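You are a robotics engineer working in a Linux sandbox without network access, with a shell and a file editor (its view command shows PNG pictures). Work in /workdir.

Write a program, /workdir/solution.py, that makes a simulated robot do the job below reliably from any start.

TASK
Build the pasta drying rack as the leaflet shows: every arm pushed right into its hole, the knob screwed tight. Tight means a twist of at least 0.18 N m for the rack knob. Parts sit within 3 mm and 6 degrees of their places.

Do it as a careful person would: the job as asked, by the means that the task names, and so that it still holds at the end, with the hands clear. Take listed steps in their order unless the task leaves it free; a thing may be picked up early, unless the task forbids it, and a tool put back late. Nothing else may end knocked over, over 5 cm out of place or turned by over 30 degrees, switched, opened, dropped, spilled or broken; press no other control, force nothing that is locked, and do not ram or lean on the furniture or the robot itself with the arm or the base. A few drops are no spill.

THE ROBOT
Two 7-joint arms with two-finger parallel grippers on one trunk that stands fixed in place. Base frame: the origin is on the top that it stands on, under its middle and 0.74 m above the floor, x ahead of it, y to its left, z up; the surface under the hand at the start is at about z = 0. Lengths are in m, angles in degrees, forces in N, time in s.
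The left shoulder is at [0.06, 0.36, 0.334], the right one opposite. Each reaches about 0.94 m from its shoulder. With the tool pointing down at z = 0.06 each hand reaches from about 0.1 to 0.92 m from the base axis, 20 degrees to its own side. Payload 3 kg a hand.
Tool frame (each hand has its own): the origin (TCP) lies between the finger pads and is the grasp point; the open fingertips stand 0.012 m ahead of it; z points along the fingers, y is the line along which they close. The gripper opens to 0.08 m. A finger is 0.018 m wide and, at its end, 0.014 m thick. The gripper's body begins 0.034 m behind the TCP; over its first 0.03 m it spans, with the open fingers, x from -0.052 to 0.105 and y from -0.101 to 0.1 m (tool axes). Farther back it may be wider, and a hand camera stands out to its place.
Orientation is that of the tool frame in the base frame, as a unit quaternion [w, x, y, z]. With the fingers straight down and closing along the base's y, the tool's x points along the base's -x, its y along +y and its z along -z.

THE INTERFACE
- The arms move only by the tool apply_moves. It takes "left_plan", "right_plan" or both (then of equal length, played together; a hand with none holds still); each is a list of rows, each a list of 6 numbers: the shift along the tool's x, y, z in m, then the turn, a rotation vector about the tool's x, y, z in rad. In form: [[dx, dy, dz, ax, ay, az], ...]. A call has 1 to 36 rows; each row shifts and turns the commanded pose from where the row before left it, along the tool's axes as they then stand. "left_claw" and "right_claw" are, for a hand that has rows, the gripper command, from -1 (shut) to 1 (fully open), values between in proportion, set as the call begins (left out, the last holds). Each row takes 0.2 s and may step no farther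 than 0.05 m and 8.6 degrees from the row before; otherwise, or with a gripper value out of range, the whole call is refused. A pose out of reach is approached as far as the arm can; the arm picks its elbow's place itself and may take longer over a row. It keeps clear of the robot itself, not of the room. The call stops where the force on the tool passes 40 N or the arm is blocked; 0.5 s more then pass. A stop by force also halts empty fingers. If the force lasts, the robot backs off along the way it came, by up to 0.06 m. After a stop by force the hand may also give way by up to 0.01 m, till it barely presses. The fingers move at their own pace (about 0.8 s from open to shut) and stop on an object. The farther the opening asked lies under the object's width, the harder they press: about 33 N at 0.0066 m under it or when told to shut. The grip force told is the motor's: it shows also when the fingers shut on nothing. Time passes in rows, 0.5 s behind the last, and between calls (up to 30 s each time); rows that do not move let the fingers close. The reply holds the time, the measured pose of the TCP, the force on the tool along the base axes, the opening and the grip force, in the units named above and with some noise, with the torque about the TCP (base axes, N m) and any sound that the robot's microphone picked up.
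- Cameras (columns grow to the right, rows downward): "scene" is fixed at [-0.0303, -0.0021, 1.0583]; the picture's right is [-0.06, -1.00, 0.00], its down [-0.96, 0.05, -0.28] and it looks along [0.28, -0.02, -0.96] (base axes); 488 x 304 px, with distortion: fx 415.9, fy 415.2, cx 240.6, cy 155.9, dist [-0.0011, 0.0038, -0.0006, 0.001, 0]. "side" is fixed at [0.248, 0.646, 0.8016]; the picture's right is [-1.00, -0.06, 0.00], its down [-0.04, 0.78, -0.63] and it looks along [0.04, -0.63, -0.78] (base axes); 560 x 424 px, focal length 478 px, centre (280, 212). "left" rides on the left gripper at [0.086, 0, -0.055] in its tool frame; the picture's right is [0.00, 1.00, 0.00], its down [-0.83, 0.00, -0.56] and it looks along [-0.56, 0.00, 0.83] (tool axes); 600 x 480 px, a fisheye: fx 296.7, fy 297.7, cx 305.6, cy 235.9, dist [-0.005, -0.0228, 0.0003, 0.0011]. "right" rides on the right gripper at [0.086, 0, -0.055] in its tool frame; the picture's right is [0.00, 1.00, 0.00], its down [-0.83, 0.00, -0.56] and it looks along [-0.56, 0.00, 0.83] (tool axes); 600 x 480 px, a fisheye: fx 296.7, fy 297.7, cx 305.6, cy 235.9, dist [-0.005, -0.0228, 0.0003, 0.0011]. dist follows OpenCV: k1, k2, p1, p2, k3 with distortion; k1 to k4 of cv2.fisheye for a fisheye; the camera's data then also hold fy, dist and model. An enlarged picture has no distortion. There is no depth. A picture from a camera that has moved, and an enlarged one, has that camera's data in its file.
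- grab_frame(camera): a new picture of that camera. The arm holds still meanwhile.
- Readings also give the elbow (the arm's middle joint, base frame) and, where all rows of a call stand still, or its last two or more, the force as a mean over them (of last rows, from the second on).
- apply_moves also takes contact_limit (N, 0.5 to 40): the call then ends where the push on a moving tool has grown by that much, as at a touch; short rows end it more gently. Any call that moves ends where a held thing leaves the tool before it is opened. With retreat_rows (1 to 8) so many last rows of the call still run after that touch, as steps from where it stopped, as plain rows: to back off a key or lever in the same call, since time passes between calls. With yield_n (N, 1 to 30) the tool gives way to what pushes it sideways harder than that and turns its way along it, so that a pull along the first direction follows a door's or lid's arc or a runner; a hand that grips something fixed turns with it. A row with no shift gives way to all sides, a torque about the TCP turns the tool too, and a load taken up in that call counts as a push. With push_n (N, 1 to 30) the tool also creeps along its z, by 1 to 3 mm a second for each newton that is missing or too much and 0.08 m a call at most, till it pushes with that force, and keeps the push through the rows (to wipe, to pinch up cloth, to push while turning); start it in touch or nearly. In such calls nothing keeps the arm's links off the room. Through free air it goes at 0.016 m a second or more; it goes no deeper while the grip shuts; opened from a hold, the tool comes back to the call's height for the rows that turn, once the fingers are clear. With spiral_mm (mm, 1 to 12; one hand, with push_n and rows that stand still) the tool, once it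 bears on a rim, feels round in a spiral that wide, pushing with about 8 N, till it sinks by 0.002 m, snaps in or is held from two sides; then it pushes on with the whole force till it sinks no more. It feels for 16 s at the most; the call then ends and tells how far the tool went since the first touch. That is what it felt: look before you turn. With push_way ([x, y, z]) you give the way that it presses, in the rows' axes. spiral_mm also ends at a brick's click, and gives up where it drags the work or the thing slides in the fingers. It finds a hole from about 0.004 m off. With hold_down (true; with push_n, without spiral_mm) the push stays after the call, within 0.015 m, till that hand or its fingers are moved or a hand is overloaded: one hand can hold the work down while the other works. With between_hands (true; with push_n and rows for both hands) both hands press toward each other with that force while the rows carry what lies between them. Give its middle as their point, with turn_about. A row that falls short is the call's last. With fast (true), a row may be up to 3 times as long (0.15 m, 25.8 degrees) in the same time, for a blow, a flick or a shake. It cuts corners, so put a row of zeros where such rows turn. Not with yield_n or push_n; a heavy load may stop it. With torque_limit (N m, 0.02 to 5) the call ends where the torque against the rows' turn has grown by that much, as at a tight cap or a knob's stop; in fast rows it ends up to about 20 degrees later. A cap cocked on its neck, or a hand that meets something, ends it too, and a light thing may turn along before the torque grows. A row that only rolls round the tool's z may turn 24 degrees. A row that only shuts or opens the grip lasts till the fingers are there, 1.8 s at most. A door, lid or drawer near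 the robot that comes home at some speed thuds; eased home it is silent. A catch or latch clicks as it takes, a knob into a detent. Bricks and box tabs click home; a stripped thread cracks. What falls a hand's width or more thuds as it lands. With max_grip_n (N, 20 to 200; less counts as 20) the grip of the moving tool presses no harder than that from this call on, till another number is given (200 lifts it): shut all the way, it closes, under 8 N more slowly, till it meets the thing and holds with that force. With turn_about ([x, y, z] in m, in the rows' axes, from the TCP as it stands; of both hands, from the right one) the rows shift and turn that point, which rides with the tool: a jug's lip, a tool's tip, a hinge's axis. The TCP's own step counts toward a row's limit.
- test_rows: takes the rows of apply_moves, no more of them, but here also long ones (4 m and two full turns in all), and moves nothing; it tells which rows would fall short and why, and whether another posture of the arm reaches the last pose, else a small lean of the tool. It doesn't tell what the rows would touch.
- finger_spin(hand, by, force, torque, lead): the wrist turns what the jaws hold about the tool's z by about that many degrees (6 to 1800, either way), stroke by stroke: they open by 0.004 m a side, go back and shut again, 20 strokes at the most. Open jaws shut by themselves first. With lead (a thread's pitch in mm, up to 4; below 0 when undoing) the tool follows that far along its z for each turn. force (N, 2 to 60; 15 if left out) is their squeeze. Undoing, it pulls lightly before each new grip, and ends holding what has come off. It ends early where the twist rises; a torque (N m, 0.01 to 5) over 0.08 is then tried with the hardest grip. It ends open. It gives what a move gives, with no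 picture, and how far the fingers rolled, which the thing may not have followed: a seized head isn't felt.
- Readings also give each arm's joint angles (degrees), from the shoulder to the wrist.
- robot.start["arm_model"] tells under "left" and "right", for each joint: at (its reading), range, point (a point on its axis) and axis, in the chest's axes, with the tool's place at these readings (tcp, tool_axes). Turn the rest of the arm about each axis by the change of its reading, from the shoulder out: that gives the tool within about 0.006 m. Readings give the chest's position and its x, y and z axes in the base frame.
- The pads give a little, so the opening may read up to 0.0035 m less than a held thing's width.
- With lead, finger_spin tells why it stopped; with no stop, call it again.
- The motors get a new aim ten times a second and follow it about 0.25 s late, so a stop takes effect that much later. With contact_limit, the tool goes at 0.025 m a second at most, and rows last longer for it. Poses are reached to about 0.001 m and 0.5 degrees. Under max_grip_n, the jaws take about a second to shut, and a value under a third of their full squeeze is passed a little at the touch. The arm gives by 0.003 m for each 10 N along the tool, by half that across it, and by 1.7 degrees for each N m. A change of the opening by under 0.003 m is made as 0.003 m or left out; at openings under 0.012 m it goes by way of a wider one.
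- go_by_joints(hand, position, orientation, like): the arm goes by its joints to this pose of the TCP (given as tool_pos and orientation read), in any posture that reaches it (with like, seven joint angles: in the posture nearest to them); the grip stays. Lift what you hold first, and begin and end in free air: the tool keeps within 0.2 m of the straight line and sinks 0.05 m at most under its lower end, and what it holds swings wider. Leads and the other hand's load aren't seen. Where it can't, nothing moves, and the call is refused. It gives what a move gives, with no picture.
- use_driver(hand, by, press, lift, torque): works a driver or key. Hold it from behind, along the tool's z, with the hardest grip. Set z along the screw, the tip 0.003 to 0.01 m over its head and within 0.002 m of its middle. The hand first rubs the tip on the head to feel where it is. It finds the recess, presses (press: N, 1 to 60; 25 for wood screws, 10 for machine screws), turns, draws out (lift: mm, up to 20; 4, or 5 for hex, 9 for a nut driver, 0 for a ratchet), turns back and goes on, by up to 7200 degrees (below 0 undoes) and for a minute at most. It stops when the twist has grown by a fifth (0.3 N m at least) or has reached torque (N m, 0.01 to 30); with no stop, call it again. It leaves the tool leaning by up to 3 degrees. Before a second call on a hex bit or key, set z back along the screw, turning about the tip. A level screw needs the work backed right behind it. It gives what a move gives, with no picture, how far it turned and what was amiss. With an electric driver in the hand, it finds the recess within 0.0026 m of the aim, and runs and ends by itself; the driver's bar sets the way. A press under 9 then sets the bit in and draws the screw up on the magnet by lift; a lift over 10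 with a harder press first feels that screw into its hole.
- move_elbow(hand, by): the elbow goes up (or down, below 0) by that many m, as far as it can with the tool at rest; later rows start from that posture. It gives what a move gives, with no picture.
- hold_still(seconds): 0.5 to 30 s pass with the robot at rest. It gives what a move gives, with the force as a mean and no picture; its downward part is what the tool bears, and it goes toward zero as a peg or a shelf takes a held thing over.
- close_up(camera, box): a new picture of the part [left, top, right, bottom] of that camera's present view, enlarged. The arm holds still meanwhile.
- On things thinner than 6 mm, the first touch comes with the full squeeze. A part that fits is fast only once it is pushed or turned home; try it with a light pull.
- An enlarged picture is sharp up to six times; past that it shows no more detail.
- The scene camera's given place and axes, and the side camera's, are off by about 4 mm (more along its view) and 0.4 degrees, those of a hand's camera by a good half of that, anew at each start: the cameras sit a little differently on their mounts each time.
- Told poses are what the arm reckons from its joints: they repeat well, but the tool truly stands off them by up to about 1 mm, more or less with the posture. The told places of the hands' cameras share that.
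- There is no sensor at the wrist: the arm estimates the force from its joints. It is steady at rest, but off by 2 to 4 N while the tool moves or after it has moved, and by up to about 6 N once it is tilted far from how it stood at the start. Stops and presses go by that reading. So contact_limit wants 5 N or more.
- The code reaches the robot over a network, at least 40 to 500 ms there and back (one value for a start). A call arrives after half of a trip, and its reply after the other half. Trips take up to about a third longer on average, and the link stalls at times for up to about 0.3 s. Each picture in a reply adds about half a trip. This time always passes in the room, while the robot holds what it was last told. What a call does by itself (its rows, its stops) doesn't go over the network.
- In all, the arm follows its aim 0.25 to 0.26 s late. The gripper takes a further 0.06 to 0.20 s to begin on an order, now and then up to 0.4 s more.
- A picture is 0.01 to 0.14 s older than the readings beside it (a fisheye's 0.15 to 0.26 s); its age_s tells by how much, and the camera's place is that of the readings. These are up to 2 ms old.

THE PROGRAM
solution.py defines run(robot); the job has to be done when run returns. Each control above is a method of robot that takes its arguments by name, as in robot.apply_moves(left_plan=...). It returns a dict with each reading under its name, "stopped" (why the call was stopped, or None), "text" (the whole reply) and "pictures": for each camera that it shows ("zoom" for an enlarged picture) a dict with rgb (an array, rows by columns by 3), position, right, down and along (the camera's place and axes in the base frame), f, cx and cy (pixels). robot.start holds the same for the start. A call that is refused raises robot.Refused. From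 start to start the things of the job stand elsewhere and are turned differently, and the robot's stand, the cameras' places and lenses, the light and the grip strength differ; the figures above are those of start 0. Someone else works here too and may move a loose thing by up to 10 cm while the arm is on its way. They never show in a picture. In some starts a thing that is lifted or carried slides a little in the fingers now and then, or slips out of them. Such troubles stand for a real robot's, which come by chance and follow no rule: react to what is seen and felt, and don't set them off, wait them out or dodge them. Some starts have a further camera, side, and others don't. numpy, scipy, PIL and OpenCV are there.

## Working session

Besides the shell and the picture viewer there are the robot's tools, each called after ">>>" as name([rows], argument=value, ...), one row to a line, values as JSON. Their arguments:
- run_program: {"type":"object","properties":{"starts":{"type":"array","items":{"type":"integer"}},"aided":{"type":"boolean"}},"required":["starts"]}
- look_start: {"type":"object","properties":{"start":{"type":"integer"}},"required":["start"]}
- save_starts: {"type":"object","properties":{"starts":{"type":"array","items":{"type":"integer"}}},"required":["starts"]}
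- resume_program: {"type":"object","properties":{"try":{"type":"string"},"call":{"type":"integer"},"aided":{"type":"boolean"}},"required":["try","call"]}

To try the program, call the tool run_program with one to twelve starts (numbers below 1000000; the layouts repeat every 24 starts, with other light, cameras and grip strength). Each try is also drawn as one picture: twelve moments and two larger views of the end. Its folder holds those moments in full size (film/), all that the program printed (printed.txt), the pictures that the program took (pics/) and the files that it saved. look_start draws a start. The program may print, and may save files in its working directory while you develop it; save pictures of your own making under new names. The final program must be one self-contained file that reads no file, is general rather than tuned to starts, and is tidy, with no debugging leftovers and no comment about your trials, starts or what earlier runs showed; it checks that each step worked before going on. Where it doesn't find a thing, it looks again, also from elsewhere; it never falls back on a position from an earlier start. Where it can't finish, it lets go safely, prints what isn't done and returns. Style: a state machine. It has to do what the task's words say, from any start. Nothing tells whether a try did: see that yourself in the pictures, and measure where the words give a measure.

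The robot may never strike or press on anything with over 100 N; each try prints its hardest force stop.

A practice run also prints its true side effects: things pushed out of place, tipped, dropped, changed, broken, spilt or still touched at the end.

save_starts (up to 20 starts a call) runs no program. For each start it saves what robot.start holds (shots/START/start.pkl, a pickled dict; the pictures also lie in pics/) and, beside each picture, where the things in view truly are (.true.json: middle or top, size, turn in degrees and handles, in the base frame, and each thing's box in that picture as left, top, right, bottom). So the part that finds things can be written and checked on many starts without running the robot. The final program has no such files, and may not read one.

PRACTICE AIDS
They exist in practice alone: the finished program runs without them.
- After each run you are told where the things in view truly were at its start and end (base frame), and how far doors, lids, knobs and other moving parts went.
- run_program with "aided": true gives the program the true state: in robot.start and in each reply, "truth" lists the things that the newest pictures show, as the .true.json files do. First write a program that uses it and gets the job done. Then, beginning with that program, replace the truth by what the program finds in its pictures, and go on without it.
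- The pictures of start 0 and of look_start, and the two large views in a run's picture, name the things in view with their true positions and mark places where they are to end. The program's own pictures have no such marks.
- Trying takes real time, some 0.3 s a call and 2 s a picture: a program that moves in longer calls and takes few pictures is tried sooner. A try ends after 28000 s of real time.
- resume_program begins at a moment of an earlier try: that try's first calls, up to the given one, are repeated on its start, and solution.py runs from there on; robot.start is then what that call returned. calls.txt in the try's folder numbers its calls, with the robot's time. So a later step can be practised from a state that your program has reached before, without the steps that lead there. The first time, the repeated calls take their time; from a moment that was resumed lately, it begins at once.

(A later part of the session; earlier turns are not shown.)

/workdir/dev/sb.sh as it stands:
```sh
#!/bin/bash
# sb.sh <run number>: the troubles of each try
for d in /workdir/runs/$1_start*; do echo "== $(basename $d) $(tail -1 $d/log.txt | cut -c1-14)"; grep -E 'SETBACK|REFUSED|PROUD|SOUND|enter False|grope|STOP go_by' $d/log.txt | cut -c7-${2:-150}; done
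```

>>> run_program(starts=[112,118,124,127,128,134,126,122,105,106,107,109])

```text
start 112: the program ran to its end; ended at 1239 s after 738 calls; force stops 0; side effects: none; picture: runs/060_start112/film.png
truly, at the start (base frame, m): pasta rack stand middle [0.293, -0.105, 0.141], turned 180.0 degrees; green rack hub middle [0.183, 0.04, 0.017], turned 14.0 degrees; rack arm middle [0.39, 0.24, 0.024], turned 0.0 degrees; rack arm middle [0.373, -0.318, 0.024], turned 4.0 degrees; rack arm middle [0.39, 0.2, 0.024], turned 0.0 degrees; rack arm middle [0.375, -0.358, 0.024], turned 4.0 degrees; rack spacer middle [0.243, -0.416, 0.019], turned 67.0 degrees; white rack hub middle [0.248, 0.23, 0.021], turned -60.0 degrees; rack arm middle [0.39, 0.16, 0.024], turned 0.0 degrees; rack arm middle [0.378, -0.398, 0.024], turned 4.0 degrees; rack arm middle [0.39, 0.12, 0.024], turned 0.0 degrees; rack arm middle [0.381, -0.438, 0.024], turned 4.0 degrees; rack spacer middle [0.444, -0.265, 0.015], turned -144.0 degrees; red rack hub middle [0.077, 0.165, 0.013], turned 75.0 degrees; rack arm middle [0.39, 0.08, 0.024], turned 0.0 degrees; rack arm middle [0.384, -0.478, 0.024], turned 4.0 degrees
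truly, at the end (base frame, m): pasta rack stand middle [0.32, -0.096, 0.141], turned -180.0 degrees; green rack hub middle [0.32, -0.097, 0.163], turned -90.0 degrees; rack arm middle [0.245, -0.14, 0.208], turned 30.0 degrees; rack arm middle [0.32, -0.184, 0.16], turned 90.0 degrees; rack arm middle [0.277, -0.021, 0.208], turned 120.0 degrees; rack arm middle [0.395, -0.053, 0.208], turned 30.0 degrees; rack spacer middle [0.32, -0.096, 0.235], turned -179.0 degrees; white rack hub middle [0.32, -0.096, 0.211], turned -60.0 degrees; rack arm middle [0.364, -0.171, 0.208], turned 121.0 degrees; rack arm middle [0.394, -0.141, 0.256], turned 150.0 degrees; rack arm middle [0.319, -0.01, 0.16], turned 90.0 degrees; rack arm middle [0.276, -0.172, 0.256], turned 60.0 degrees; rack spacer middle [0.32, -0.096, 0.187], turned -130.0 degrees; red rack hub middle [0.319, -0.097, 0.259], turned 60.0 degrees; rack arm middle [0.232, -0.097, 0.16], turned 180.0 degrees; rack arm middle [0.244, -0.053, 0.256], turned -30.0 degrees
The rack is built.

start 118: the program ran to its end; ended at 1413 s after 679 calls; force stops 0; side effects: none; picture: runs/060_start118/film.png
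truly, at the start (base frame, m): pasta rack stand middle [0.223, -0.053, 0.141], turned 151.0 degrees; green rack hub middle [0.229, 0.147, 0.021], turned -15.0 degrees; rack arm middle [0.39, 0.34, 0.024], turned 0.0 degrees; rack arm middle [0.394, -0.232, 0.024], turned 3.0 degrees; rack arm middle [0.39, 0.3, 0.024], turned 0.0 degrees; rack arm middle [0.396, -0.272, 0.024], turned 3.0 degrees; rack spacer middle [0.389, -0.161, 0.011], turned -52.0 degrees; white rack hub middle [0.246, 0.351, 0.021], turned 40.0 degrees; rack arm middle [0.39, 0.26, 0.024], turned 0.0 degrees; rack arm middle [0.399, -0.312, 0.024], turned 3.0 degrees; rack arm middle [0.39, 0.22, 0.024], turned 0.0 degrees; rack arm middle [0.401, -0.352, 0.024], turned 3.0 degrees; rack spacer middle [0.231, -0.293, 0.019], turned 80.0 degrees; red rack hub middle [0.047, 0.142, 0.013], turned -127.0 degrees; rack arm middle [0.39, 0.18, 0.024], turned 0.0 degrees; rack arm middle [0.404, -0.392, 0.024], turned 3.0 degrees
truly, at the end (base frame, m): pasta rack stand middle [0.287, -0.055, 0.141], turned 150.0 degrees; green rack hub middle [0.287, -0.055, 0.163], turned -30.0 degrees; rack arm middle [0.244, 0.02, 0.256], turned 120.0 degrees; rack arm middle [0.212, -0.011, 0.16], turned -30.0 degrees; rack arm middle [0.213, -0.1, 0.256], turned 31.0 degrees; rack arm middle [0.331, 0.021, 0.16], turned 60.0 degrees; rack spacer middle [0.287, -0.055, 0.235], turned 143.0 degrees; white rack hub middle [0.287, -0.055, 0.211], turned 90.0 degrees; rack arm middle [0.2, -0.055, 0.208], turned 0.0 degrees; rack arm middle [0.243, -0.13, 0.16], turned 60.0 degrees; rack arm middle [0.374, -0.056, 0.208], turned 180.0 degrees; rack arm middle [0.287, -0.142, 0.208], turned 90.0 degrees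; rack spacer middle [0.286, -0.056, 0.187], turned 63.0 degrees; red rack hub middle [0.287, -0.055, 0.259], turned -60.0 degrees; rack arm middle [0.288, 0.032, 0.208], turned 89.0 degrees; rack arm middle [0.33, -0.131, 0.256], turned 120.0 degrees
The rack is built.

start 124: the program ran to its end; ended at 1402 s after 766 calls; force stops 0; side effects: none; picture: runs/060_start124/film.png
truly, at the start (base frame, m): pasta rack stand middle [0.294, -0.133, 0.141], turned -167.0 degrees; green rack hub middle [0.225, 0.026, 0.021], turned 159.0 degrees; rack arm middle [0.39, 0.24, 0.024], turned 0.0 degrees; rack arm middle [0.39, -0.325, 0.024], turned 0.0 degrees; rack arm middle [0.39, 0.2, 0.024], turned 0.0 degrees; rack arm middle [0.39, -0.365, 0.024], turned 0.0 degrees; rack spacer middle [0.348, -0.283, 0.017], turned -74.0 degrees; white rack hub middle [0.084, 0.212, 0.013], turned 151.0 degrees; rack arm middle [0.39, 0.16, 0.024], turned 0.0 degrees; rack arm middle [0.39, -0.405, 0.024], turned 0.0 degrees; rack arm middle [0.39, 0.12, 0.024], turned 0.0 degrees; rack arm middle [0.39, -0.445, 0.024], turned 0.0 degrees; rack spacer middle [0.284, -0.269, 0.011], turned -2.0 degrees; red rack hub middle [0.106, 0.108, 0.013], turned -64.0 degrees; rack arm middle [0.39, 0.08, 0.024], turned 0.0 degrees; rack arm middle [0.39, -0.485, 0.024], turned 0.0 degrees
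truly, at the end (base frame, m): pasta rack stand middle [0.37, -0.13, 0.141], turned -168.0 degrees; green rack hub middle [0.369, -0.13, 0.163], turned 102.0 degrees; rack arm middle [0.342, -0.213, 0.256], turned -108.0 degrees; rack arm middle [0.351, -0.045, 0.16], turned -78.0 degrees; rack arm middle [0.313, -0.065, 0.208], turned 131.0 degrees; rack arm middle [0.287, -0.104, 0.256], turned -18.0 degrees; rack spacer middle [0.37, -0.13, 0.235], turned 92.0 degrees; white rack hub middle [0.37, -0.13, 0.211], turned 131.0 degrees; rack arm middle [0.428, -0.195, 0.208], turned -48.0 degrees; rack arm middle [0.396, -0.048, 0.256], turned -108.0 degrees; rack arm middle [0.454, -0.112, 0.16], turned 12.0 degrees; rack arm middle [0.436, -0.073, 0.208], turned -139.0 degrees; rack spacer middle [0.37, -0.13, 0.187], turned 26.0 degrees; red rack hub middle [0.369, -0.131, 0.259], turned -108.0 degrees; rack arm middle [0.387, -0.215, 0.16], turned -78.0 degrees; rack arm middle [0.305, -0.187, 0.208], turned 41.0 degrees
The rack is built.

start 127: the program ran to its end; ended at 1225 s after 666 calls; force stops 0; side effects: none; picture: runs/060_start127/film.png
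truly, at the start (base frame, m): pasta rack stand middle [0.243, -0.109, 0.141], turned 178.0 degrees; green rack hub middle [0.252, 0.058, 0.021], turned -93.0 degrees; rack arm middle [0.404, 0.24, 0.024], turned -3.0 degrees; rack arm middle [0.369, -0.33, 0.024], turned -1.0 degrees; rack arm middle [0.402, 0.2, 0.024], turned -3.0 degrees; rack arm middle [0.368, -0.37, 0.024], turned -1.0 degrees; rack spacer middle [0.404, -0.289, 0.017], turned -80.0 degrees; white rack hub middle [0.24, 0.19, 0.021], turned 115.0 degrees; rack arm middle [0.4, 0.16, 0.024], turned -3.0 degrees; rack arm middle [0.367, -0.41, 0.024], turned -1.0 degrees; rack arm middle [0.398, 0.12, 0.024], turned -3.0 degrees; rack arm middle [0.366, -0.45, 0.024], turned -1.0 degrees; rack spacer middle [0.288, -0.262, 0.011], turned 152.0 degrees; red rack hub middle [0.113, 0.053, 0.013], turned 112.0 degrees; rack arm middle [0.396, 0.08, 0.024], turned -3.0 degrees; rack arm middle [0.365, -0.49, 0.024], turned -1.0 degrees
truly, at the end (base frame, m): pasta rack stand middle [0.306, -0.097, 0.141], turned 178.0 degrees; green rack hub middle [0.307, -0.097, 0.163], turned -92.0 degrees; rack arm middle [0.383, -0.054, 0.208], turned -151.0 degrees; rack arm middle [0.22, -0.095, 0.159], turned 178.0 degrees; rack arm middle [0.264, -0.021, 0.208], turned 120.0 degrees; rack arm middle [0.38, -0.143, 0.256], turned -32.0 degrees; rack spacer middle [0.306, -0.097, 0.187], turned -54.0 degrees; white rack hub middle [0.307, -0.096, 0.211], turned 119.0 degrees; rack arm middle [0.349, -0.173, 0.208], turned 119.0 degrees; rack arm middle [0.232, -0.052, 0.256], turned 149.0 degrees; rack arm middle [0.304, -0.184, 0.16], turned -92.0 degrees; rack arm middle [0.23, -0.138, 0.208],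 turned 29.0 degrees; rack spacer middle [0.307, -0.097, 0.235], turned 150.0 degrees; red rack hub middle [0.306, -0.097, 0.259], turned 148.0 degrees; rack arm middle [0.31, -0.01, 0.16], turned 88.0 degrees; rack arm middle [0.261, -0.171, 0.256], turned 58.0 degrees
The rack is built.

start 128: the program ran to its end; ended at 1446 s after 740 calls; force stops 1, the hardest at 40 N; side effects: none; picture: runs/060_start128/film.png
truly, at the start (base frame, m): pasta rack stand middle [0.267, -0.135, 0.141], turned -113.0 degrees; green rack hub middle [0.149, 0.058, 0.02], turned 0.0 degrees; rack arm middle [0.34, 0.24, 0.024], turned 0.0 degrees; rack arm middle [0.332, -0.33, 0.024], turned 2.0 degrees; rack arm middle [0.34, 0.2, 0.024], turned 0.0 degrees; rack arm middle [0.333, -0.37, 0.024], turned 2.0 degrees; rack spacer middle [0.189, -0.434, 0.019], turned -121.0 degrees; white rack hub middle [0.198, 0.23, 0.021], turned -60.0 degrees; rack arm middle [0.34, 0.16, 0.024], turned 0.0 degrees; rack arm middle [0.334, -0.41, 0.024], turned 2.0 degrees; rack arm middle [0.34, 0.12, 0.024], turned 0.0 degrees; rack arm middle [0.336, -0.45, 0.024], turned 2.0 degrees; rack spacer middle [0.253, -0.291, 0.017], turned 8.0 degrees; red rack hub middle [0.198, 0.14, 0.021], turned -30.0 degrees; rack arm middle [0.34, 0.08, 0.024], turned 0.0 degrees; rack arm middle [0.337, -0.49, 0.024], turned 2.0 degrees
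truly, at the end (base frame, m): pasta rack stand middle [0.288, -0.125, 0.141], turned -113.0 degrees; green rack hub middle [0.288, -0.125, 0.163], turned -23.0 degrees; rack arm middle [0.202, -0.134, 0.208], turned 6.0 degrees; rack arm middle [0.254, -0.205, 0.159], turned -113.0 degrees; rack arm middle [0.3, -0.211, 0.208], turned -82.0 degrees; rack arm middle [0.208, -0.091, 0.16], turned 157.0 degrees; rack spacer middle [0.288, -0.125, 0.187], turned -36.0 degrees; white rack hub middle [0.289, -0.125, 0.211], turned 7.0 degrees; rack arm middle [0.279, -0.038, 0.208], turned 96.0 degrees; rack arm middle [0.375, -0.115, 0.208], turned -174.0 degrees; rack arm middle [0.237, -0.055, 0.256], turned 126.0 degrees; rack arm middle [0.34, -0.195, 0.256], turned -53.0 degrees; rack spacer middle [0.288, -0.124, 0.235], turned 22.0 degrees; red rack hub middle [0.288, -0.125, 0.259], turned -53.0 degrees; rack arm middle [0.323, -0.045, 0.16], turned -113.0 degrees; rack arm middle [0.219, -0.177, 0.256], turned 37.0 degrees
The rack is built.

start 134: the program ran to its end; ended at 1370 s after 660 calls; force stops 0; side effects: none; picture: runs/060_start134/film.png
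truly, at the start (base frame, m): pasta rack stand middle [0.246, -0.269, 0.141], turned -80.0 degrees; green rack hub middle [0.124, -0.077, 0.013], turned -40.0 degrees; rack arm middle [0.39, 0.14, 0.024], turned 0.0 degrees; rack arm middle [0.399, -0.427, 0.024], turned -2.0 degrees; rack arm middle [0.39, 0.1, 0.024], turned 0.0 degrees; rack arm middle [0.398, -0.467, 0.024], turned -2.0 degrees; rack spacer middle [0.276, -0.515, 0.019], turned 179.0 degrees; white rack hub middle [0.248, 0.13, 0.021], turned -60.0 degrees; rack arm middle [0.39, 0.06, 0.024], turned 0.0 degrees; rack arm middle [0.396, -0.507, 0.024], turned -2.0 degrees; rack arm middle [0.39, 0.02, 0.024], turned 0.0 degrees; rack arm middle [0.395, -0.547, 0.024], turned -2.0 degrees; rack spacer middle [0.228, -0.516, 0.019], turned 26.0 degrees; red rack hub middle [0.113, 0.105, 0.013], turned -137.0 degrees; rack arm middle [0.39, -0.02, 0.024], turned 0.0 degrees; rack arm middle [0.393, -0.587, 0.024], turned -2.0 degrees
truly, at the end (base frame, m): pasta rack stand middle [0.383, -0.213, 0.141], turned -80.0 degrees; green rack hub middle [0.383, -0.213, 0.163], turned 10.0 degrees; rack arm middle [0.317, -0.268, 0.208], turned 39.0 degrees; rack arm middle [0.302, -0.183, 0.256], turned 160.0 degrees; rack arm middle [0.328, -0.146, 0.208], turned 130.0 degrees; rack arm middle [0.44, -0.279, 0.208], turned -50.0 degrees; rack spacer middle [0.383, -0.213, 0.187], turned -112.0 degrees; white rack hub middle [0.384, -0.213, 0.211], turned -50.0 degrees; rack arm middle [0.469, -0.198, 0.16], turned -170.0 degrees; rack arm middle [0.451, -0.158, 0.208], turned 39.0 degrees; rack arm middle [0.369, -0.128, 0.16], turned -80.0 degrees; rack arm middle [0.355, -0.295, 0.256],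 turned 71.0 degrees; rack spacer middle [0.384, -0.213, 0.235], turned 81.0 degrees; red rack hub middle [0.384, -0.213, 0.259], turned 160.0 degrees; rack arm middle [0.398, -0.299, 0.16], turned 100.0 degrees; rack arm middle [0.466, -0.243, 0.256], turned 160.0 degrees
The rack is built.

start 126: the program ran to its end; ended at 1240 s after 685 calls; force stops 0; side effects: none; picture: runs/060_start126/film.png
truly, at the start (base frame, m): pasta rack stand middle [0.348, -0.131, 0.141], turned -156.0 degrees; green rack hub middle [0.197, 0.039, 0.02], turned -170.0 degrees; rack arm middle [0.391, 0.238, 0.024], turned -1.0 degrees; rack arm middle [0.381, -0.34, 0.024], turned 5.0 degrees; rack arm middle [0.39, 0.198, 0.024], turned -1.0 degrees; rack arm middle [0.384, -0.379, 0.024], turned 5.0 degrees; rack spacer middle [0.317, -0.302, 0.017], turned -162.0 degrees; white rack hub middle [0.151, 0.221, 0.013], turned -77.0 degrees; rack arm middle [0.39, 0.158, 0.024], turned -1.0 degrees; rack arm middle [0.387, -0.419, 0.024], turned 5.0 degrees; rack arm middle [0.389, 0.118, 0.024], turned -1.0 degrees; rack arm middle [0.391, -0.459, 0.024], turned 5.0 degrees; rack spacer middle [0.215, -0.308, 0.016], turned -174.0 degrees; red rack hub middle [0.252, 0.246, 0.021], turned -18.0 degrees; rack arm middle [0.389, 0.078, 0.024], turned -1.0 degrees; rack arm middle [0.394, -0.499, 0.024], turned 5.0 degrees
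truly, at the end (base frame, m): pasta rack stand middle [0.348, -0.132, 0.141], turned -157.0 degrees; green rack hub middle [0.348, -0.132, 0.163], turned 113.0 degrees; rack arm middle [0.262, -0.122, 0.256], turned -6.0 degrees; rack arm middle [0.268, -0.167, 0.159], turned -156.0 degrees; rack arm middle [0.297, -0.201, 0.208], turned -127.0 degrees; rack arm middle [0.314, -0.052, 0.159], turned -67.0 degrees; rack spacer middle [0.348, -0.132, 0.187], turned -105.0 degrees; white rack hub middle [0.348, -0.131, 0.211], turned -37.0 degrees; rack arm middle [0.401, -0.062, 0.208], turned 52.0 degrees; rack arm middle [0.279, -0.08, 0.208], turned 143.0 degrees; rack arm middle [0.418, -0.183, 0.208], turned -36.0 degrees; rack arm middle [0.339, -0.218, 0.256], turned 84.0 degrees; rack spacer middle [0.348, -0.132, 0.235], turned 76.0 degrees; red rack hub middle [0.348, -0.132, 0.259], turned -97.0 degrees; rack arm middle [0.383, -0.211, 0.16], turned 114.0 degrees; rack arm middle [0.434, -0.142, 0.256], turned 173.0 degrees
The rack is built.

start 122: the program ran to its end; ended at 1238 s after 680 calls; force stops 0; side effects: none; picture: runs/060_start122/film.png
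truly, at the start (base frame, m): pasta rack stand middle [0.342, -0.159, 0.141], turned -168.0 degrees; green rack hub middle [0.199, 0.028, 0.02], turned 75.0 degrees; rack arm middle [0.39, 0.24, 0.024], turned 0.0 degrees; rack arm middle [0.371, -0.321, 0.024], turned 5.0 degrees; rack arm middle [0.39, 0.2, 0.024], turned 0.0 degrees; rack arm middle [0.375, -0.361, 0.024], turned 5.0 degrees; rack spacer middle [0.236, -0.383, 0.019], turned 145.0 degrees; white rack hub middle [0.241, 0.242, 0.021], turned 91.0 degrees; rack arm middle [0.39, 0.16, 0.024], turned 0.0 degrees; rack arm middle [0.379, -0.401, 0.024], turned 5.0 degrees; rack arm middle [0.39, 0.12, 0.024], turned 0.0 degrees; rack arm middle [0.382, -0.441, 0.024], turned 5.0 degrees; rack spacer middle [0.266, -0.457, 0.019], turned 149.0 degrees; red rack hub middle [0.054, 0.179, 0.013], turned 120.0 degrees; rack arm middle [0.39, 0.08, 0.024], turned 0.0 degrees; rack arm middle [0.386, -0.481, 0.024], turned 5.0 degrees
truly, at the end (base frame, m): pasta rack stand middle [0.368, -0.156, 0.141], turned -168.0 degrees; green rack hub middle [0.367, -0.156, 0.163], turned 12.0 degrees; rack arm middle [0.395, -0.074, 0.256], turned -108.0 degrees; rack arm middle [0.282, -0.174, 0.159], turned 12.0 degrees; rack arm middle [0.45, -0.184, 0.256], turned -18.0 degrees; rack arm middle [0.385, -0.241, 0.16], turned 102.0 degrees; rack spacer middle [0.368, -0.157, 0.187], turned 156.0 degrees; white rack hub middle [0.368, -0.156, 0.211], turned 42.0 degrees; rack arm middle [0.303, -0.215, 0.208], turned 42.0 degrees; rack arm middle [0.452, -0.139, 0.16], turned -168.0 degrees; rack arm middle [0.433, -0.099, 0.208], turned 41.0 degrees; rack arm middle [0.31, -0.092, 0.208], turned 132.0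 degrees; rack spacer middle [0.368, -0.157, 0.235], turned -138.0 degrees; red rack hub middle [0.367, -0.157, 0.259], turned 162.0 degrees; rack arm middle [0.427, -0.22, 0.208], turned 132.0 degrees; rack arm middle [0.34, -0.239, 0.256], turned -108.0 degrees
The rack is built.

start 105: the program ran to its end; ended at 1412 s after 698 calls; force stops 0; side effects: none; picture: runs/060_start105/film.png
truly, at the start (base frame, m): pasta rack stand middle [0.338, -0.044, 0.141], turned -92.0 degrees; green rack hub middle [0.243, 0.258, 0.021], turned 10.0 degrees; rack arm middle [0.39, 0.34, 0.024], turned 0.0 degrees; rack arm middle [0.389, -0.229, 0.024], turned 0.0 degrees; rack arm middle [0.39, 0.3, 0.024], turned 0.0 degrees; rack arm middle [0.39, -0.269, 0.024], turned 0.0 degrees; rack spacer middle [0.29, -0.167, 0.011], turned 12.0 degrees; white rack hub middle [0.131, 0.183, 0.013], turned -67.0 degrees; rack arm middle [0.39, 0.26, 0.024], turned 0.0 degrees; rack arm middle [0.39, -0.309, 0.024], turned 0.0 degrees; rack arm middle [0.39, 0.22, 0.024], turned 0.0 degrees; rack arm middle [0.39, -0.349, 0.024], turned 0.0 degrees; rack spacer middle [0.226, -0.314, 0.019], turned -70.0 degrees; red rack hub middle [0.244, 0.356, 0.021], turned 105.0 degrees; rack arm middle [0.39, 0.18, 0.024], turned 0.0 degrees; rack arm middle [0.39, -0.389, 0.024], turned 0.0 degrees
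truly, at the end (base frame, m): pasta rack stand middle [0.338, -0.044, 0.141], turned -92.0 degrees; green rack hub middle [0.338, -0.043, 0.163], turned -2.0 degrees; rack arm middle [0.385, 0.03, 0.256], turned 58.0 degrees; rack arm middle [0.334, -0.13, 0.16], turned -92.0 degrees; rack arm middle [0.293, -0.118, 0.256], turned -121.0 degrees; rack arm middle [0.251, -0.04, 0.16], turned 178.0 degrees; rack spacer middle [0.339, -0.044, 0.235], turned 10.0 degrees; white rack hub middle [0.338, -0.044, 0.211], turned -62.0 degrees; rack arm middle [0.416, -0.004, 0.208], turned -153.0 degrees; rack arm middle [0.263, -0.086, 0.208], turned 29.0 degrees; rack arm middle [0.38, -0.12, 0.208], turned 119.0 degrees; rack arm middle [0.296, 0.032, 0.208], turned -61.0 degrees; rack spacer middle [0.338, -0.043, 0.187], turned -30.0 degrees; red rack hub middle [0.339, -0.044, 0.259], turned 148.0 degrees; rack arm middle [0.425, -0.048, 0.16], turned 177.0 degrees; rack arm middle [0.412, -0.091, 0.256], turned 147.0 degrees
The rack is built.

start 106: the program ran to its end; ended at 1222 s after 697 calls; force stops 0; side effects: none; picture: runs/060_start106/film.png
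truly, at the start (base frame, m): pasta rack stand middle [0.254, -0.003, 0.141], turned -93.0 degrees; green rack hub middle [0.253, 0.191, 0.021], turned 71.0 degrees; rack arm middle [0.4, 0.344, 0.024], turned 0.0 degrees; rack arm middle [0.391, -0.229, 0.024], turned 0.0 degrees; rack arm middle [0.4, 0.304, 0.024], turned 0.0 degrees; rack arm middle [0.391, -0.269, 0.024], turned 0.0 degrees; rack spacer middle [0.233, -0.165, 0.011], turned 43.0 degrees; white rack hub middle [0.101, 0.151, 0.013], turned -93.0 degrees; rack arm middle [0.4, 0.264, 0.024], turned 0.0 degrees; rack arm middle [0.391, -0.309, 0.024], turned 0.0 degrees; rack arm middle [0.4, 0.224, 0.024], turned 0.0 degrees; rack arm middle [0.392, -0.349, 0.024], turned 0.0 degrees; rack spacer middle [0.252, -0.33, 0.019], turned -90.0 degrees; red rack hub middle [0.226, 0.304, 0.021], turned 56.0 degrees; rack arm middle [0.401, 0.184, 0.024], turned 0.0 degrees; rack arm middle [0.392, -0.389, 0.024], turned 0.0 degrees
truly, at the end (base frame, m): pasta rack stand middle [0.254, -0.003, 0.141], turned -93.0 degrees; green rack hub middle [0.254, -0.003, 0.163], turned 87.0 degrees; rack arm middle [0.181, 0.043, 0.256], turned -33.0 degrees; rack arm middle [0.25, -0.09, 0.16], turned -93.0 degrees; rack arm middle [0.332, 0.035, 0.208], turned -153.0 degrees; rack arm middle [0.177, -0.044, 0.208], turned 28.0 degrees; rack spacer middle [0.254, -0.004, 0.235], turned 86.0 degrees; white rack hub middle [0.254, -0.004, 0.211], turned -63.0 degrees; rack arm middle [0.294, -0.081, 0.208], turned 117.0 degrees; rack arm middle [0.215, 0.074, 0.208], turned 117.0 degrees; rack arm middle [0.341, -0.008, 0.16], turned 177.0 degrees; rack arm middle [0.207, -0.077, 0.256], turned 57.0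 degrees; rack spacer middle [0.255, -0.003, 0.187], turned -92.0 degrees; red rack hub middle [0.254, -0.004, 0.259], turned 57.0 degrees; rack arm middle [0.167, 0.002, 0.16], turned 177.0 degrees; rack arm middle [0.327, -0.051, 0.256], turned 147.0 degrees
The rack is built.

start 107: the program ran to its end; ended at 1173 s after 687 calls; force stops 0; side effects: none; picture: runs/060_start107/film.png
truly, at the start (base frame, m): pasta rack stand middle [0.243, -0.102, 0.141], turned 152.0 degrees; green rack hub middle [0.113, 0.114, 0.013], turned 22.0 degrees; rack arm middle [0.39, 0.29, 0.024], turned 0.0 degrees; rack arm middle [0.39, -0.275, 0.024], turned 0.0 degrees; rack arm middle [0.39, 0.25, 0.024], turned 0.0 degrees; rack arm middle [0.39, -0.315, 0.024], turned 0.0 degrees; rack spacer middle [0.216, -0.299, 0.019], turned 122.0 degrees; white rack hub middle [0.248, 0.28, 0.021], turned -60.0 degrees; rack arm middle [0.39, 0.21, 0.024], turned 0.0 degrees; rack arm middle [0.39, -0.355, 0.024], turned 0.0 degrees; rack arm middle [0.39, 0.17, 0.024], turned 0.0 degrees; rack arm middle [0.39, -0.395, 0.024], turned 0.0 degrees; rack spacer middle [0.414, -0.214, 0.011], turned -124.0 degrees; red rack hub middle [0.221, 0.19, 0.021], turned -82.0 degrees; rack arm middle [0.39, 0.13, 0.024], turned 0.0 degrees; rack arm middle [0.39, -0.435, 0.024], turned 0.0 degrees
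truly, at the end (base frame, m): pasta rack stand middle [0.289, -0.099, 0.141], turned 152.0 degrees; green rack hub middle [0.289, -0.099, 0.163], turned -28.0 degrees; rack arm middle [0.243, -0.026, 0.256], turned 122.0 degrees; rack arm middle [0.366, -0.14, 0.16], turned 152.0 degrees; rack arm middle [0.336, -0.174, 0.256], turned 122.0 degrees; rack arm middle [0.212, -0.058, 0.16], turned 152.0 degrees; rack spacer middle [0.289, -0.1, 0.235], turned 92.0 degrees; white rack hub middle [0.289, -0.099, 0.211], turned -88.0 degrees; rack arm middle [0.292, -0.186, 0.208], turned 92.0 degrees; rack arm middle [0.286, -0.012, 0.208], turned -88.0 degrees; rack arm middle [0.247, -0.175, 0.16], turned 61.0 degrees; rack arm middle [0.363, -0.054, 0.256], turned 32.0 degrees; rack spacer middle [0.289, -0.099, 0.187], turned -135.0 degrees; red rack hub middle [0.289, -0.1, 0.259], turned -58.0 degrees; rack arm middle [0.376, -0.097, 0.208], turned 2.0 degrees; rack arm middle [0.203, -0.102, 0.208], turned 2.0 degrees
The rack is built.

start 109: the program ran to its end; ended at 1270 s after 754 calls; force stops 0; side effects: none; picture: runs/060_start109/film.png
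truly, at the start (base frame, m): pasta rack stand middle [0.22, -0.141, 0.141], turned -69.0 degrees; green rack hub middle [0.248, 0.05, 0.021], turned -90.0 degrees; rack arm middle [0.39, 0.24, 0.024], turned 0.0 degrees; rack arm middle [0.389, -0.331, 0.024], turned 0.0 degrees; rack arm middle [0.39, 0.2, 0.024], turned 0.0 degrees; rack arm middle [0.389, -0.371, 0.024], turned 0.0 degrees; rack spacer middle [0.223, -0.354, 0.019], turned 57.0 degrees; white rack hub middle [0.248, 0.23, 0.021], turned -60.0 degrees; rack arm middle [0.39, 0.16, 0.024], turned 0.0 degrees; rack arm middle [0.389, -0.411, 0.024], turned 0.0 degrees; rack arm middle [0.39, 0.12, 0.024], turned 0.0 degrees; rack arm middle [0.388, -0.451, 0.024], turned 0.0 degrees; rack spacer middle [0.225, -0.288, 0.017], turned -102.0 degrees; red rack hub middle [0.196, 0.134, 0.019], turned -64.0 degrees; rack arm middle [0.39, 0.08, 0.024], turned 0.0 degrees; rack arm middle [0.388, -0.491, 0.024], turned 0.0 degrees
truly, at the end (base frame, m): pasta rack stand middle [0.271, -0.107, 0.141], turned -68.0 degrees; green rack hub middle [0.271, -0.107, 0.163], turned -68.0 degrees; rack arm middle [0.325, -0.038, 0.208], turned -128.0 degrees; rack arm middle [0.238, -0.026, 0.16], turned -68.0 degrees; rack arm middle [0.34, -0.161, 0.208], turned 142.0 degrees; rack arm middle [0.217, -0.175, 0.208], turned 51.0 degrees; rack spacer middle [0.271, -0.107, 0.235], turned -57.0 degrees; white rack hub middle [0.271, -0.107, 0.211], turned -128.0 degrees; rack arm middle [0.205, -0.051, 0.208], turned -41.0 degrees; rack arm middle [0.357, -0.12, 0.256], turned 171.0 degrees; rack arm middle [0.303, -0.188, 0.16], turned 112.0 degrees; rack arm middle [0.285, -0.021, 0.256], turned -99.0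 degrees; rack spacer middle [0.271, -0.107, 0.187], turned 148.0 degrees; red rack hub middle [0.271, -0.107, 0.259], turned -98.0 degrees; rack arm middle [0.351, -0.075, 0.16], turned -158.0 degrees; rack arm middle [0.185, -0.093, 0.256], turned 171.0 degrees
The rack is built.
```

```bash
cd /workdir && dev/sb.sh 060 150; grep -n -B12 -A8 'limit at 4' runs/060_start128/log.txt | cut -c1-200
```

```text
== 060_start105  1621 1411.4 c
 250.7 c130   grope True [337.9, -42.4, 285.2] [-1.8, -1.3, -0.3]
 511.8 c274 SETBACK pick the hand met something at the spacer
 563.9 c301   grope True [339.4, -43.1, 286.3] [-0.6, 2.8, -1.0]
 613.6 c328   grope True [338.2, -44.1, 251.7] [0.4, 4.8, -0.2]
 791.1 c431 REFUSED go_by_joints it found no way there; nothing moved
1107.4 c608 REFUSED go_by_joints it found no way there; nothing moved
== 060_start106  1497 1222.1 c
 391.0 c236 REFUSED go_by_joints it found no way there; nothing moved
 525.2 c320   grope True [253.4, -3.4, 285.8] [-0.3, 0.6, 0.3]
== 060_start107  1528 1172.6 c
 697.2 c466   grope True [288.6, -98.1, 285.7] [0.5, 3.1, -2.1]
 703.2 c469   grope True [288.6, -98.0, 271.0] [-0.5, 4.3, 0.1]
 772.5 c513 REFUSED go_by_joints it found no way there; nothing moved
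== 060_start109  1600 1270.4 c
 560.0 c353   grope True [270.8, -106.7, 285.0] [-1.3, -3.3, 0.2]
 566.9 c356   grope True [270.8, -107.1, 258.5] [0.3, -3.5, -0.2]
 606.7 c383   enter False F [-3.0, 2.8, 1.4]
 614.8 c389   enter False F [-3.3, 3.4, 1.9]
 622.9 c395   enter False F [-5.9, 3.9, 3.0]
 631.0 c401   enter False F [-5.6, 3.9, 1.9]
 639.1 c407   enter False F [-5.0, 3.3, 2.3]
 646.2 c412   enter False F [-4.9, 3.3, 0.2]
 962.3 c636 REFUSED go_by_joints it found no way there; nothing moved
== 060_start112  1571 1239.1 c
 125.2 c77 REFUSED go_by_joints it found no way there; nothing moved
 208.8 c120 REFUSED go_by_joints it found no way there; nothing moved
 210.5 c121 REFUSED go_by_joints it found no way there; nothing moved
 487.0 c313   grope True [321.3, -96.0, 285.7] [-0.7, -3.5, -1.4]
 493.4 c316   grope True [321.2, -96.0, 265.9] [-2.4, -3.4, -0.3]
 612.0 c404 SOUND heard: thud
 616.0 c408 SETBACK insert the arm is not in its hole
 774.7 c515 REFUSED go_by_joints it found no way there; nothing moved
== 060_start118  1612 1412.7 c
 704.0 c374 REFUSED go_by_joints it found no way there; nothing moved
 706.2 c375 REFUSED go_by_joints it found no way there; nothing moved
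 865.6 c459   grope True [287.4, -54.3, 252.0] [-0.1, 1.9, -0.2]
 919.2 c488 REFUSED go_by_joints it found no way there; nothing moved
 924.3 c489 REFUSED go_by_joints it found no way there; nothing moved
== 060_start122  1541 1237.9 c
  29.9 c24 REFUSED go_by_joints it found no way there; nothing moved
 196.5 c113 SETBACK pick the green hub slipped out
 419.5 c250 SETBACK pick the fingers missed the arm
 894.0 c553   arm (4, 3) True PROUD
== 060_start124  1678 1401.5 c
 158.1 c86 SETBACK move_stand the fingers missed the stand
 363.4 c205   grope True [370.4, -130.3, 285.5] [0.6, 0.7, 1.1]
 392.9 c220 REFUSED go_by_joints it found no way there; nothing moved
 636.9 c368   grope True [369.9, -131.5, 287.2] [-1.0, 2.2, -0.4]
 644.5 c371   grope True [370.1, -131.0, 257.1] [1.8, 3.0, 3.1]
== 060_start126  1534 1239.9 c
  28.7 c23 REFUSED go_by_joints it found no way there; nothing moved
  32.3 c24 REFUSED go_by_joints it found no way there; nothing moved
 487.9 c287   grope True [349.1, -129.2, 254.7] [-1.0, 5.6, -1.4]
 742.5 c459   grope True [348.3, -131.2, 271.6] [0.5, -0.6, -1.3]
 748.4 c462   grope True [348.5, -131.1, 264.1] [0.6, 3.8, -1.1]
== 060_start127  1517 1224.7 c
== 060_start128  1710 1445.6 c
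 164.2 c91 SETBACK pick the spacer is not where it was
1129.2 c642 SETBACK pick the fingers missed the arm
== 060_start134  1640 1369.9 c
 536.6 c284   grope True [383.7, -211.9, 287.1] [-0.2, -0.3, 0.7]
 544.0 c287   grope True [383.4, -212.3, 267.6] [-1.2, -5.6, -0.1]
 963.9 c519 REFUSED go_by_joints it found no way there; nothing moved
366- 1270 1097.8 c623   fit grip q0.85 s0.94 p[364.6, 119.0, 95.2] d[0.5, 0.3, 0.3] [0.0, -0.6, -0.1] yaw-131.1 
367- 1270 1097.8 c623 PICK -> SET_DOWN 
368- 1278 1105.6 c627   at left 0.95 [540.2, 421.5, 88.1] dq 1.0
369- 1282 1106.8 c629 STOP apply_moves stopped in row 10 (left hand): the force on the tool changed by as much as was asked
370- 1282 1109.6 c629   feel left 8.8 F [-1.4, 1.7, 0.5] off [2.9, -0.0, -8.3]
371- 1286 1113.1 c632   fit lying q0.75 s1.00 p[513.4, 372.8, 6.7] d[-4.6, -0.7, -1.3] [-0.4, -0.3, -0.0] yaw-139.4 
372- 1286 1113.1 c632 SET_DOWN -> CHOOSE 
373- 1286 1113.1 c632 CHOOSE -> PICK arm [513.4, 372.8, 6.7] left INSERT (4, 1) score 0.91 q[52.0, 20.0, -48.0, 144.0, 35.0, 26.0, 33.0]
374- 1292 1121.2 c636   at left 0.59 [513.1, 372.4, 89.7] dq 2.0
375- 1293 1121.2 c637   fit lying q0.89 s1.00 p[512.9, 373.3, 4.7] d[-2.0, 0.7, -0.1] [0.3, -1.2, -0.0] yaw-119.9 
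376- 1295 1121.2 c638   open side None
377- 1298 1126.7 c640   feel left 0.4 F [-3.2, 1.9, 3.7] off [0.5, -0.8, -0.4]
378: 1299 1126.7 c641 STOP apply_moves stopped in row 1 (left hand): the force on the tool passed its limit at 40 N (the readings are from after the 
379- 1300 1129.2 c642 SETBACK pick the fingers missed the arm
380- 1301 1130.9 c643 RECOVER -> CHOOSE 
381- 1301 1130.9 c643 CHOOSE -> SEARCH 
382- 1304 1136.6 c646   at left 0.90 [477.7, 408.3, 370.2] dq 1.0
383- 1308 1136.6 c647 SEARCH -> CHOOSE kno(0.417,-0.636,17,q0.00) arm(0.514,0.375,14,q1.16)
384- 1309 1136.6 c647 CHOOSE -> PICK arm [514.3, 374.5, 14.3] left INSERT (4, 1) score 1.06 q[-54.0, 18.0, 47.0, 145.0, -31.0, 26.0, -100.0]
385- 1316 1148.4 c650   at left 0.83 [514.5, 374.6, 96.4] dq 2.0
386- 1317 1148.4 c651   fit lying q0.77 s1.00 p[513.6, 372.8, 6.4] d[-7.9, 0.2, -1.9] [0.5, -0.1, -0.0] yaw60.1 
```

```bash
cd /workdir && awk '$1>=636 && $1<=643' runs/060_start128/moves.txt | cut -c1-330; echo; awk '{c=substr($3,2)+0} (c>=368 && c<=425)' runs/060_start109/log.txt | cut -c1-140; echo;  awk '{c=substr($3,2)+0} (c>=385 && c<=412)' runs/060_start112/log.txt | cut -c1-140; awk '$1>=396 && $1<=406' runs/060_start112/moves.txt | cut -c1-150
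```

```text
636 1121.2 apply l 3 [513.1, 372.4, 89.7] [0.002, -0.501, 0.866, 0.003] F [-0.9, -0.3, 1.8] M [0.0, -0.16, -0.05] w 0.028 q [50.1, 19.5, -46.3, 144.5, 33.3, 25.4, 34.9] 
639 1123.5 apply l 2 [512.6, 372.6, 46.7] [0.012, -0.501, 0.865, 0.003] F [-0.9, 1.3, 2.4] M [-0.25, -0.05, -0.14] w 0.028 q [41.8, 26.2, -35.5, 142.7, 44.1, 19.9, 27.2] 
640 1126.7 apply l 12 [513.2, 372.3, 12.6] [0.01, -0.5, 0.866, 0.007] F [-3.2, 1.9, 3.7] M [-0.31, -0.27, -0.09] w 0.0278 q [36.3, 31.7, -28.7, 139.8, 49.8, 17.4, 22.9] 
641 1127.8 apply l 1 [514.0, 372.8, 12.3] [0.009, -0.5, 0.866, 0.006] F [-0.7, -0.8, -0.2] M [-0.02, -0.03, -0.31] w 0.0152 q [36.1, 31.7, -28.7, 139.6, 49.8, 17.6, 22.8] stopped in row 1 (left hand): the force on the tool passed its limit at 40 N (the readings are from after the stop); the commanded pose is now the measured one
642 1129.2 apply l 1 [514.0, 372.8, 12.3] [0.009, -0.5, 0.866, 0.006] F [-0.1, 0.2, -0.2] M [-0.18, 0.01, -0.24] w 0.0282 q [36.1, 31.7, -28.6, 139.6, 49.8, 17.5, 22.7] 
643 1130.9 apply l 5 [512.4, 372.8, 86.8] [0.009, -0.5, 0.866, 0.006] F [0.1, 1.1, 0.3] M [-0.12, 0.02, -0.18] w 0.0282 q [49.5, 19.7, -45.3, 145.0, 32.7, 23.8, 35.6] 

  719  586.8 c369   feel left -0.5 F [0.4, -0.1, 0.4] off [-0.0, -0.9, 0.6]
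  720  588.0 c370   shut 0.0108
  723  590.1 c372   fit grip q0.86 s0.95 p[389.4, 160.8, 99.7] d[0.1, -0.7, -1.3] [-0.0, 1.1, -0.0] yaw175.0 
  723  590.1 c372 PICK -> INSERT 
  730  598.1 c376   at left 0.67 [148.5, -84.7, 342.4] dq 1.0
  732  598.1 c377   fit hub q0.68 s0.91 p[270.7, -106.9, 211.3] d[-1.4, 0.1, 0.4] [0.3, 0.0, 0.8] yaw22.4 
  735  600.0 c379   fit grip q0.78 s0.91 p[186.2, -39.8, 250.6] d[-0.2, -0.4, 1.8] [-0.0, 1.1, -0.0] yaw-45.5 
  738  602.4 c382   fit peep q0.72 s0.59 p[270.6, -107.3, 210.7] d[-0.3, -0.3, -0.5] [-0.1, 0.1, -0.8] yaw21.6 
  743  606.7 c383   enter False F [-3.0, 2.8, 1.4]
  746  608.3 c385   fit grip q0.68 s0.93 p[187.2, -41.0, 212.2] d[-0.1, -0.1, -0.3] [-0.0, -0.6, -0.0] yaw148.9 
  750  610.5 c388   fit peep q0.70 s0.54 p[271.1, -107.5, 210.8] d[0.2, -0.7, -0.4] [-0.1, 0.1, -0.5] yaw21.9 
  755  614.8 c389   enter False F [-3.3, 3.4, 1.9]
  758  616.4 c391   fit grip q0.72 s0.96 p[186.9, -40.6, 212.0] d[0.4, -0.0, -1.0] [-0.0, -2.6, 0.1] yaw139.0 
  761  618.6 c394   fit peep q0.67 s0.32 p[270.8, -107.3, 211.0] d[-0.1, -0.4, -0.2] [-0.0, 0.0, -1.2] yaw21.1 
  766  622.9 c395   enter False F [-5.9, 3.9, 3.0]
  769  624.5 c397   fit grip q0.72 s0.94 p[188.1, -40.8, 208.6] d[0.1, 0.2, 0.0] [-0.0, -1.4, 0.1] yaw138.0 
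  773  626.8 c400   fit peep q0.74 s0.34 p[270.8, -107.7, 210.8] d[-0.2, -0.8, -0.5] [-0.1, 0.0, -1.0] yaw21.3 
  777  631.0 c401   enter False F [-5.6, 3.9, 1.9]
  780  632.6 c403   fit grip q0.71 s0.95 p[187.1, -41.3, 213.5] d[-0.2, 0.0, 0.1] [0.0, -0.7, -0.1] yaw136.0 
  783  634.8 c406   fit peep q0.61 s0.21 p[270.6, -108.1, 211.4] d[-0.6, -1.0, 0.1] [0.0, 0.0, -0.7] yaw21.6 
  787  639.1 c407   enter False F [-5.0, 3.3, 2.3]
  790  640.7 c409   fit grip q0.75 s0.94 p[187.0, -40.8, 206.3] d[0.5, 0.1, -0.1] [0.0, -1.3, -0.0] yaw136.7 
  792  641.9 c411   fit peep q0.74 s0.24 p[270.2, -108.2, 211.0] d[-1.0, -1.0, -0.3] [-0.0, 0.0, -0.6] yaw21.8 
  797  646.2 c412   enter False F [-4.9, 3.3, 0.2]
  800  647.8 c414   fit grip q0.78 s0.93 p[189.1, -39.1, 211.4] d[0.1, -0.0, 0.1] [0.0, -0.8, -0.1] yaw155.7 
  802  649.0 c416   fit peep q0.76 s0.23 p[271.1, -107.7, 211.0] d[-0.0, -0.9, -0.2] [-0.0, 0.0, -0.4] yaw21.9 
  807  653.3 c418   fit peep q0.63 s0.28 p[270.3, -107.4, 211.0] d[-0.5, 0.6, 0.0] [-0.0, -0.0, 3.6] yaw25.6 
  807  653.3 c418   enter True F [1.0, -1.1, 0.6]
  811  656.4 c420   pressed [-2.8, 3.0, 1.3] -0.5
  816  660.6 c424   fit hub q0.64 s0.79 p[270.5, -107.5, 211.4] d[-0.4, -0.5, 0.6] [-0.6, -0.2, 2.2] yaw23.8 
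  817  660.6 c425   fit arm q0.77 s0.83 p[260.7, -100.3, 210.7] d[-0.2, -0.5, 0.2] [0.9, 0.3, 0.0] yaw141.5 
  817  660.6 c425   arm (2, 1) True 
  817  660.6 c425 INSERT -> CHOOSE 
  819  660.6 c425 CHOOSE -> PICK arm [390.7, 200.1, 22.5] left INSERT (2, 3) score 0.78 q[121.0, 31.0, -82.0, 157.0, 62.0, 35.0, -17.0]

  736  587.5 c386   fit grip q0.84 s0.94 p[390.3, 200.7, 100.3] d[-0.6, 0.5, 0.2] [-0.0, 0.2, 0.2] yaw-78.7 
  736  587.5 c386 PICK -> INSERT 
  744  596.2 c389   at right 0.55 [318.2, 27.6, 344.8] dq 2.0
  745  596.2 c390   fit hub q0.71 s0.86 p[319.6, -95.5, 211.6] d[-0.4, 0.0, 1.0] [1.0, 1.7, -0.5] yaw-0.8 
  749  598.1 c392   fit grip q0.56 s0.91 p[266.6, -1.6, 251.4] d[0.4, 0.9, 0.8] [-0.0, -1.5, 0.1] yaw117.0 
  749  598.1 c392   fit grip q0.66 s0.88 p[262.2, 5.6, 248.2] d[8.8, 0.6, 3.9] [0.0, 1.2, 0.4] yaw-53.4 
  752  600.6 c395   fit peep q0.73 s0.56 p[319.2, -96.1, 211.6] d[-0.4, -0.6, -0.1] [-0.0, 0.1, -1.3] yaw-2.1 
  756  605.0 c397   fit peep q0.71 s0.55 p[319.3, -95.9, 211.7] d[0.2, 0.2, 0.2] [0.0, 0.0, 1.2] yaw-0.9 
  756  605.0 c397   enter True F [0.5, -0.5, -0.3]
  762  612.0 c403   pressed [0.7, -0.2, -1.1] 3.2
  763  612.0 c404 SOUND heard: thud
  766  616.0 c407   fit hub q0.76 s0.89 p[319.4, -95.5, 211.4] d[-0.2, -0.1, 0.7] [0.8, 1.6, -0.5] yaw-0.7 
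  767  616.0 c408   fit arm q0.05 s0.81 p[313.4, -85.3, 210.7] d[0.0, -0.1, -0.1] [0.6, 0.1, -0.0] yaw119.7 
  767  616.0 c408   fit arm q0.06 s0.85 p[309.5, -78.4, 210.4] d[0.0, -0.1, -0.3] [0.6, 0.1, -0.0] yaw119.7 
  767  616.0 c408   arm (2, 1) False 
  767  616.0 c408 SETBACK insert the arm is not in its hole
  767  616.0 c408 RECOVER -> CHOOSE 
  767  616.0 c408 CHOOSE -> INSPECT 
  773  625.5 c411   at right 0.86 [399.8, -73.9, 359.3] dq 1.0
  774  625.5 c412   fit hub q0.78 s0.84 p[320.6, -95.1, 211.2] d[1.2, 0.4, 0.5] [0.7, 1.6, -0.5] yaw-0.7 
396 605.0 apply r 17 [275.8, -17.2, 220.8] [0.009, 0.497, 0.868, -0.007] F [0.5, -0.5, -0.3] M [-0.01, 0.24, -0.09] w 0.0105 q [6.8, -22.7, 53.2, 151.
398 607.0 apply r 6 [280.2, -27.4, 219.2] [0.009, 0.493, 0.87, -0.002] F [0.6, -1.1, 0.5] M [0.15, 0.4, 0.06] w 0.0105 q [7.4, -23.5, 51.6, 153.0, 24.
399 608.0 apply r 2 [280.7, -28.3, 219.1] [0.009, 0.492, 0.87, -0.002] F [0.8, -1.3, -0.6] M [0.2, 0.34, 0.03] w 0.0105 q [7.4, -23.5, 51.5, 153.1, 24
400 609.0 apply r 2 [280.7, -28.3, 219.1] [0.009, 0.493, 0.87, -0.002] F [0.8, -1.3, -0.6] M [0.19, 0.35, 0.03] w 0.0105 q [7.4, -23.5, 51.5, 153.1, 2
401 610.0 apply r 2 [281.9, -29.4, 219.4] [0.009, 0.493, 0.87, -0.002] F [0.0, 0.2, -0.4] M [-0.03, 0.11, 0.04] w 0.0105 q [7.4, -23.6, 51.3, 153.2, 2
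402 611.0 apply r 2 [281.9, -29.4, 219.4] [0.009, 0.493, 0.87, -0.002] F [-0.1, 0.2, -0.5] M [-0.05, 0.11, 0.04] w 0.0105 q [7.4, -23.6, 51.3, 153.2, 
403 612.0 apply r 2 [282.5, -30.6, 219.6] [0.009, 0.493, 0.87, -0.002] F [0.7, -0.2, -1.1] M [-0.02, 0.18, -0.04] w 0.0105 q [7.4, -23.7, 51.1, 153.3,
404 613.2 apply r 1 [282.5, -30.5, 219.6] [0.009, 0.492, 0.87, -0.002] F [0.7, -0.2, -1.0] M [-0.05, 0.18, -0.05] w 0.0286 q [7.4, -23.7, 51.1, 153.3,
405 614.2 apply r 2 [279.8, -27.7, 260.1] [0.009, 0.497, 0.868, -0.002] F [-0.3, -1.5, -0.6] M [0.21, 0.16, -0.11] w 0.0286 q [9.5, -29.1, 47.5, 150.5
406 616.0 apply r 6 [322.0, 19.8, 349.3] [0.009, 0.497, 0.868, -0.007] F [0.2, -0.6, -1.1] M [0.16, -0.01, -0.2] w 0.0286 q [3.6, -23.3, 47.7, 132.0, 
```

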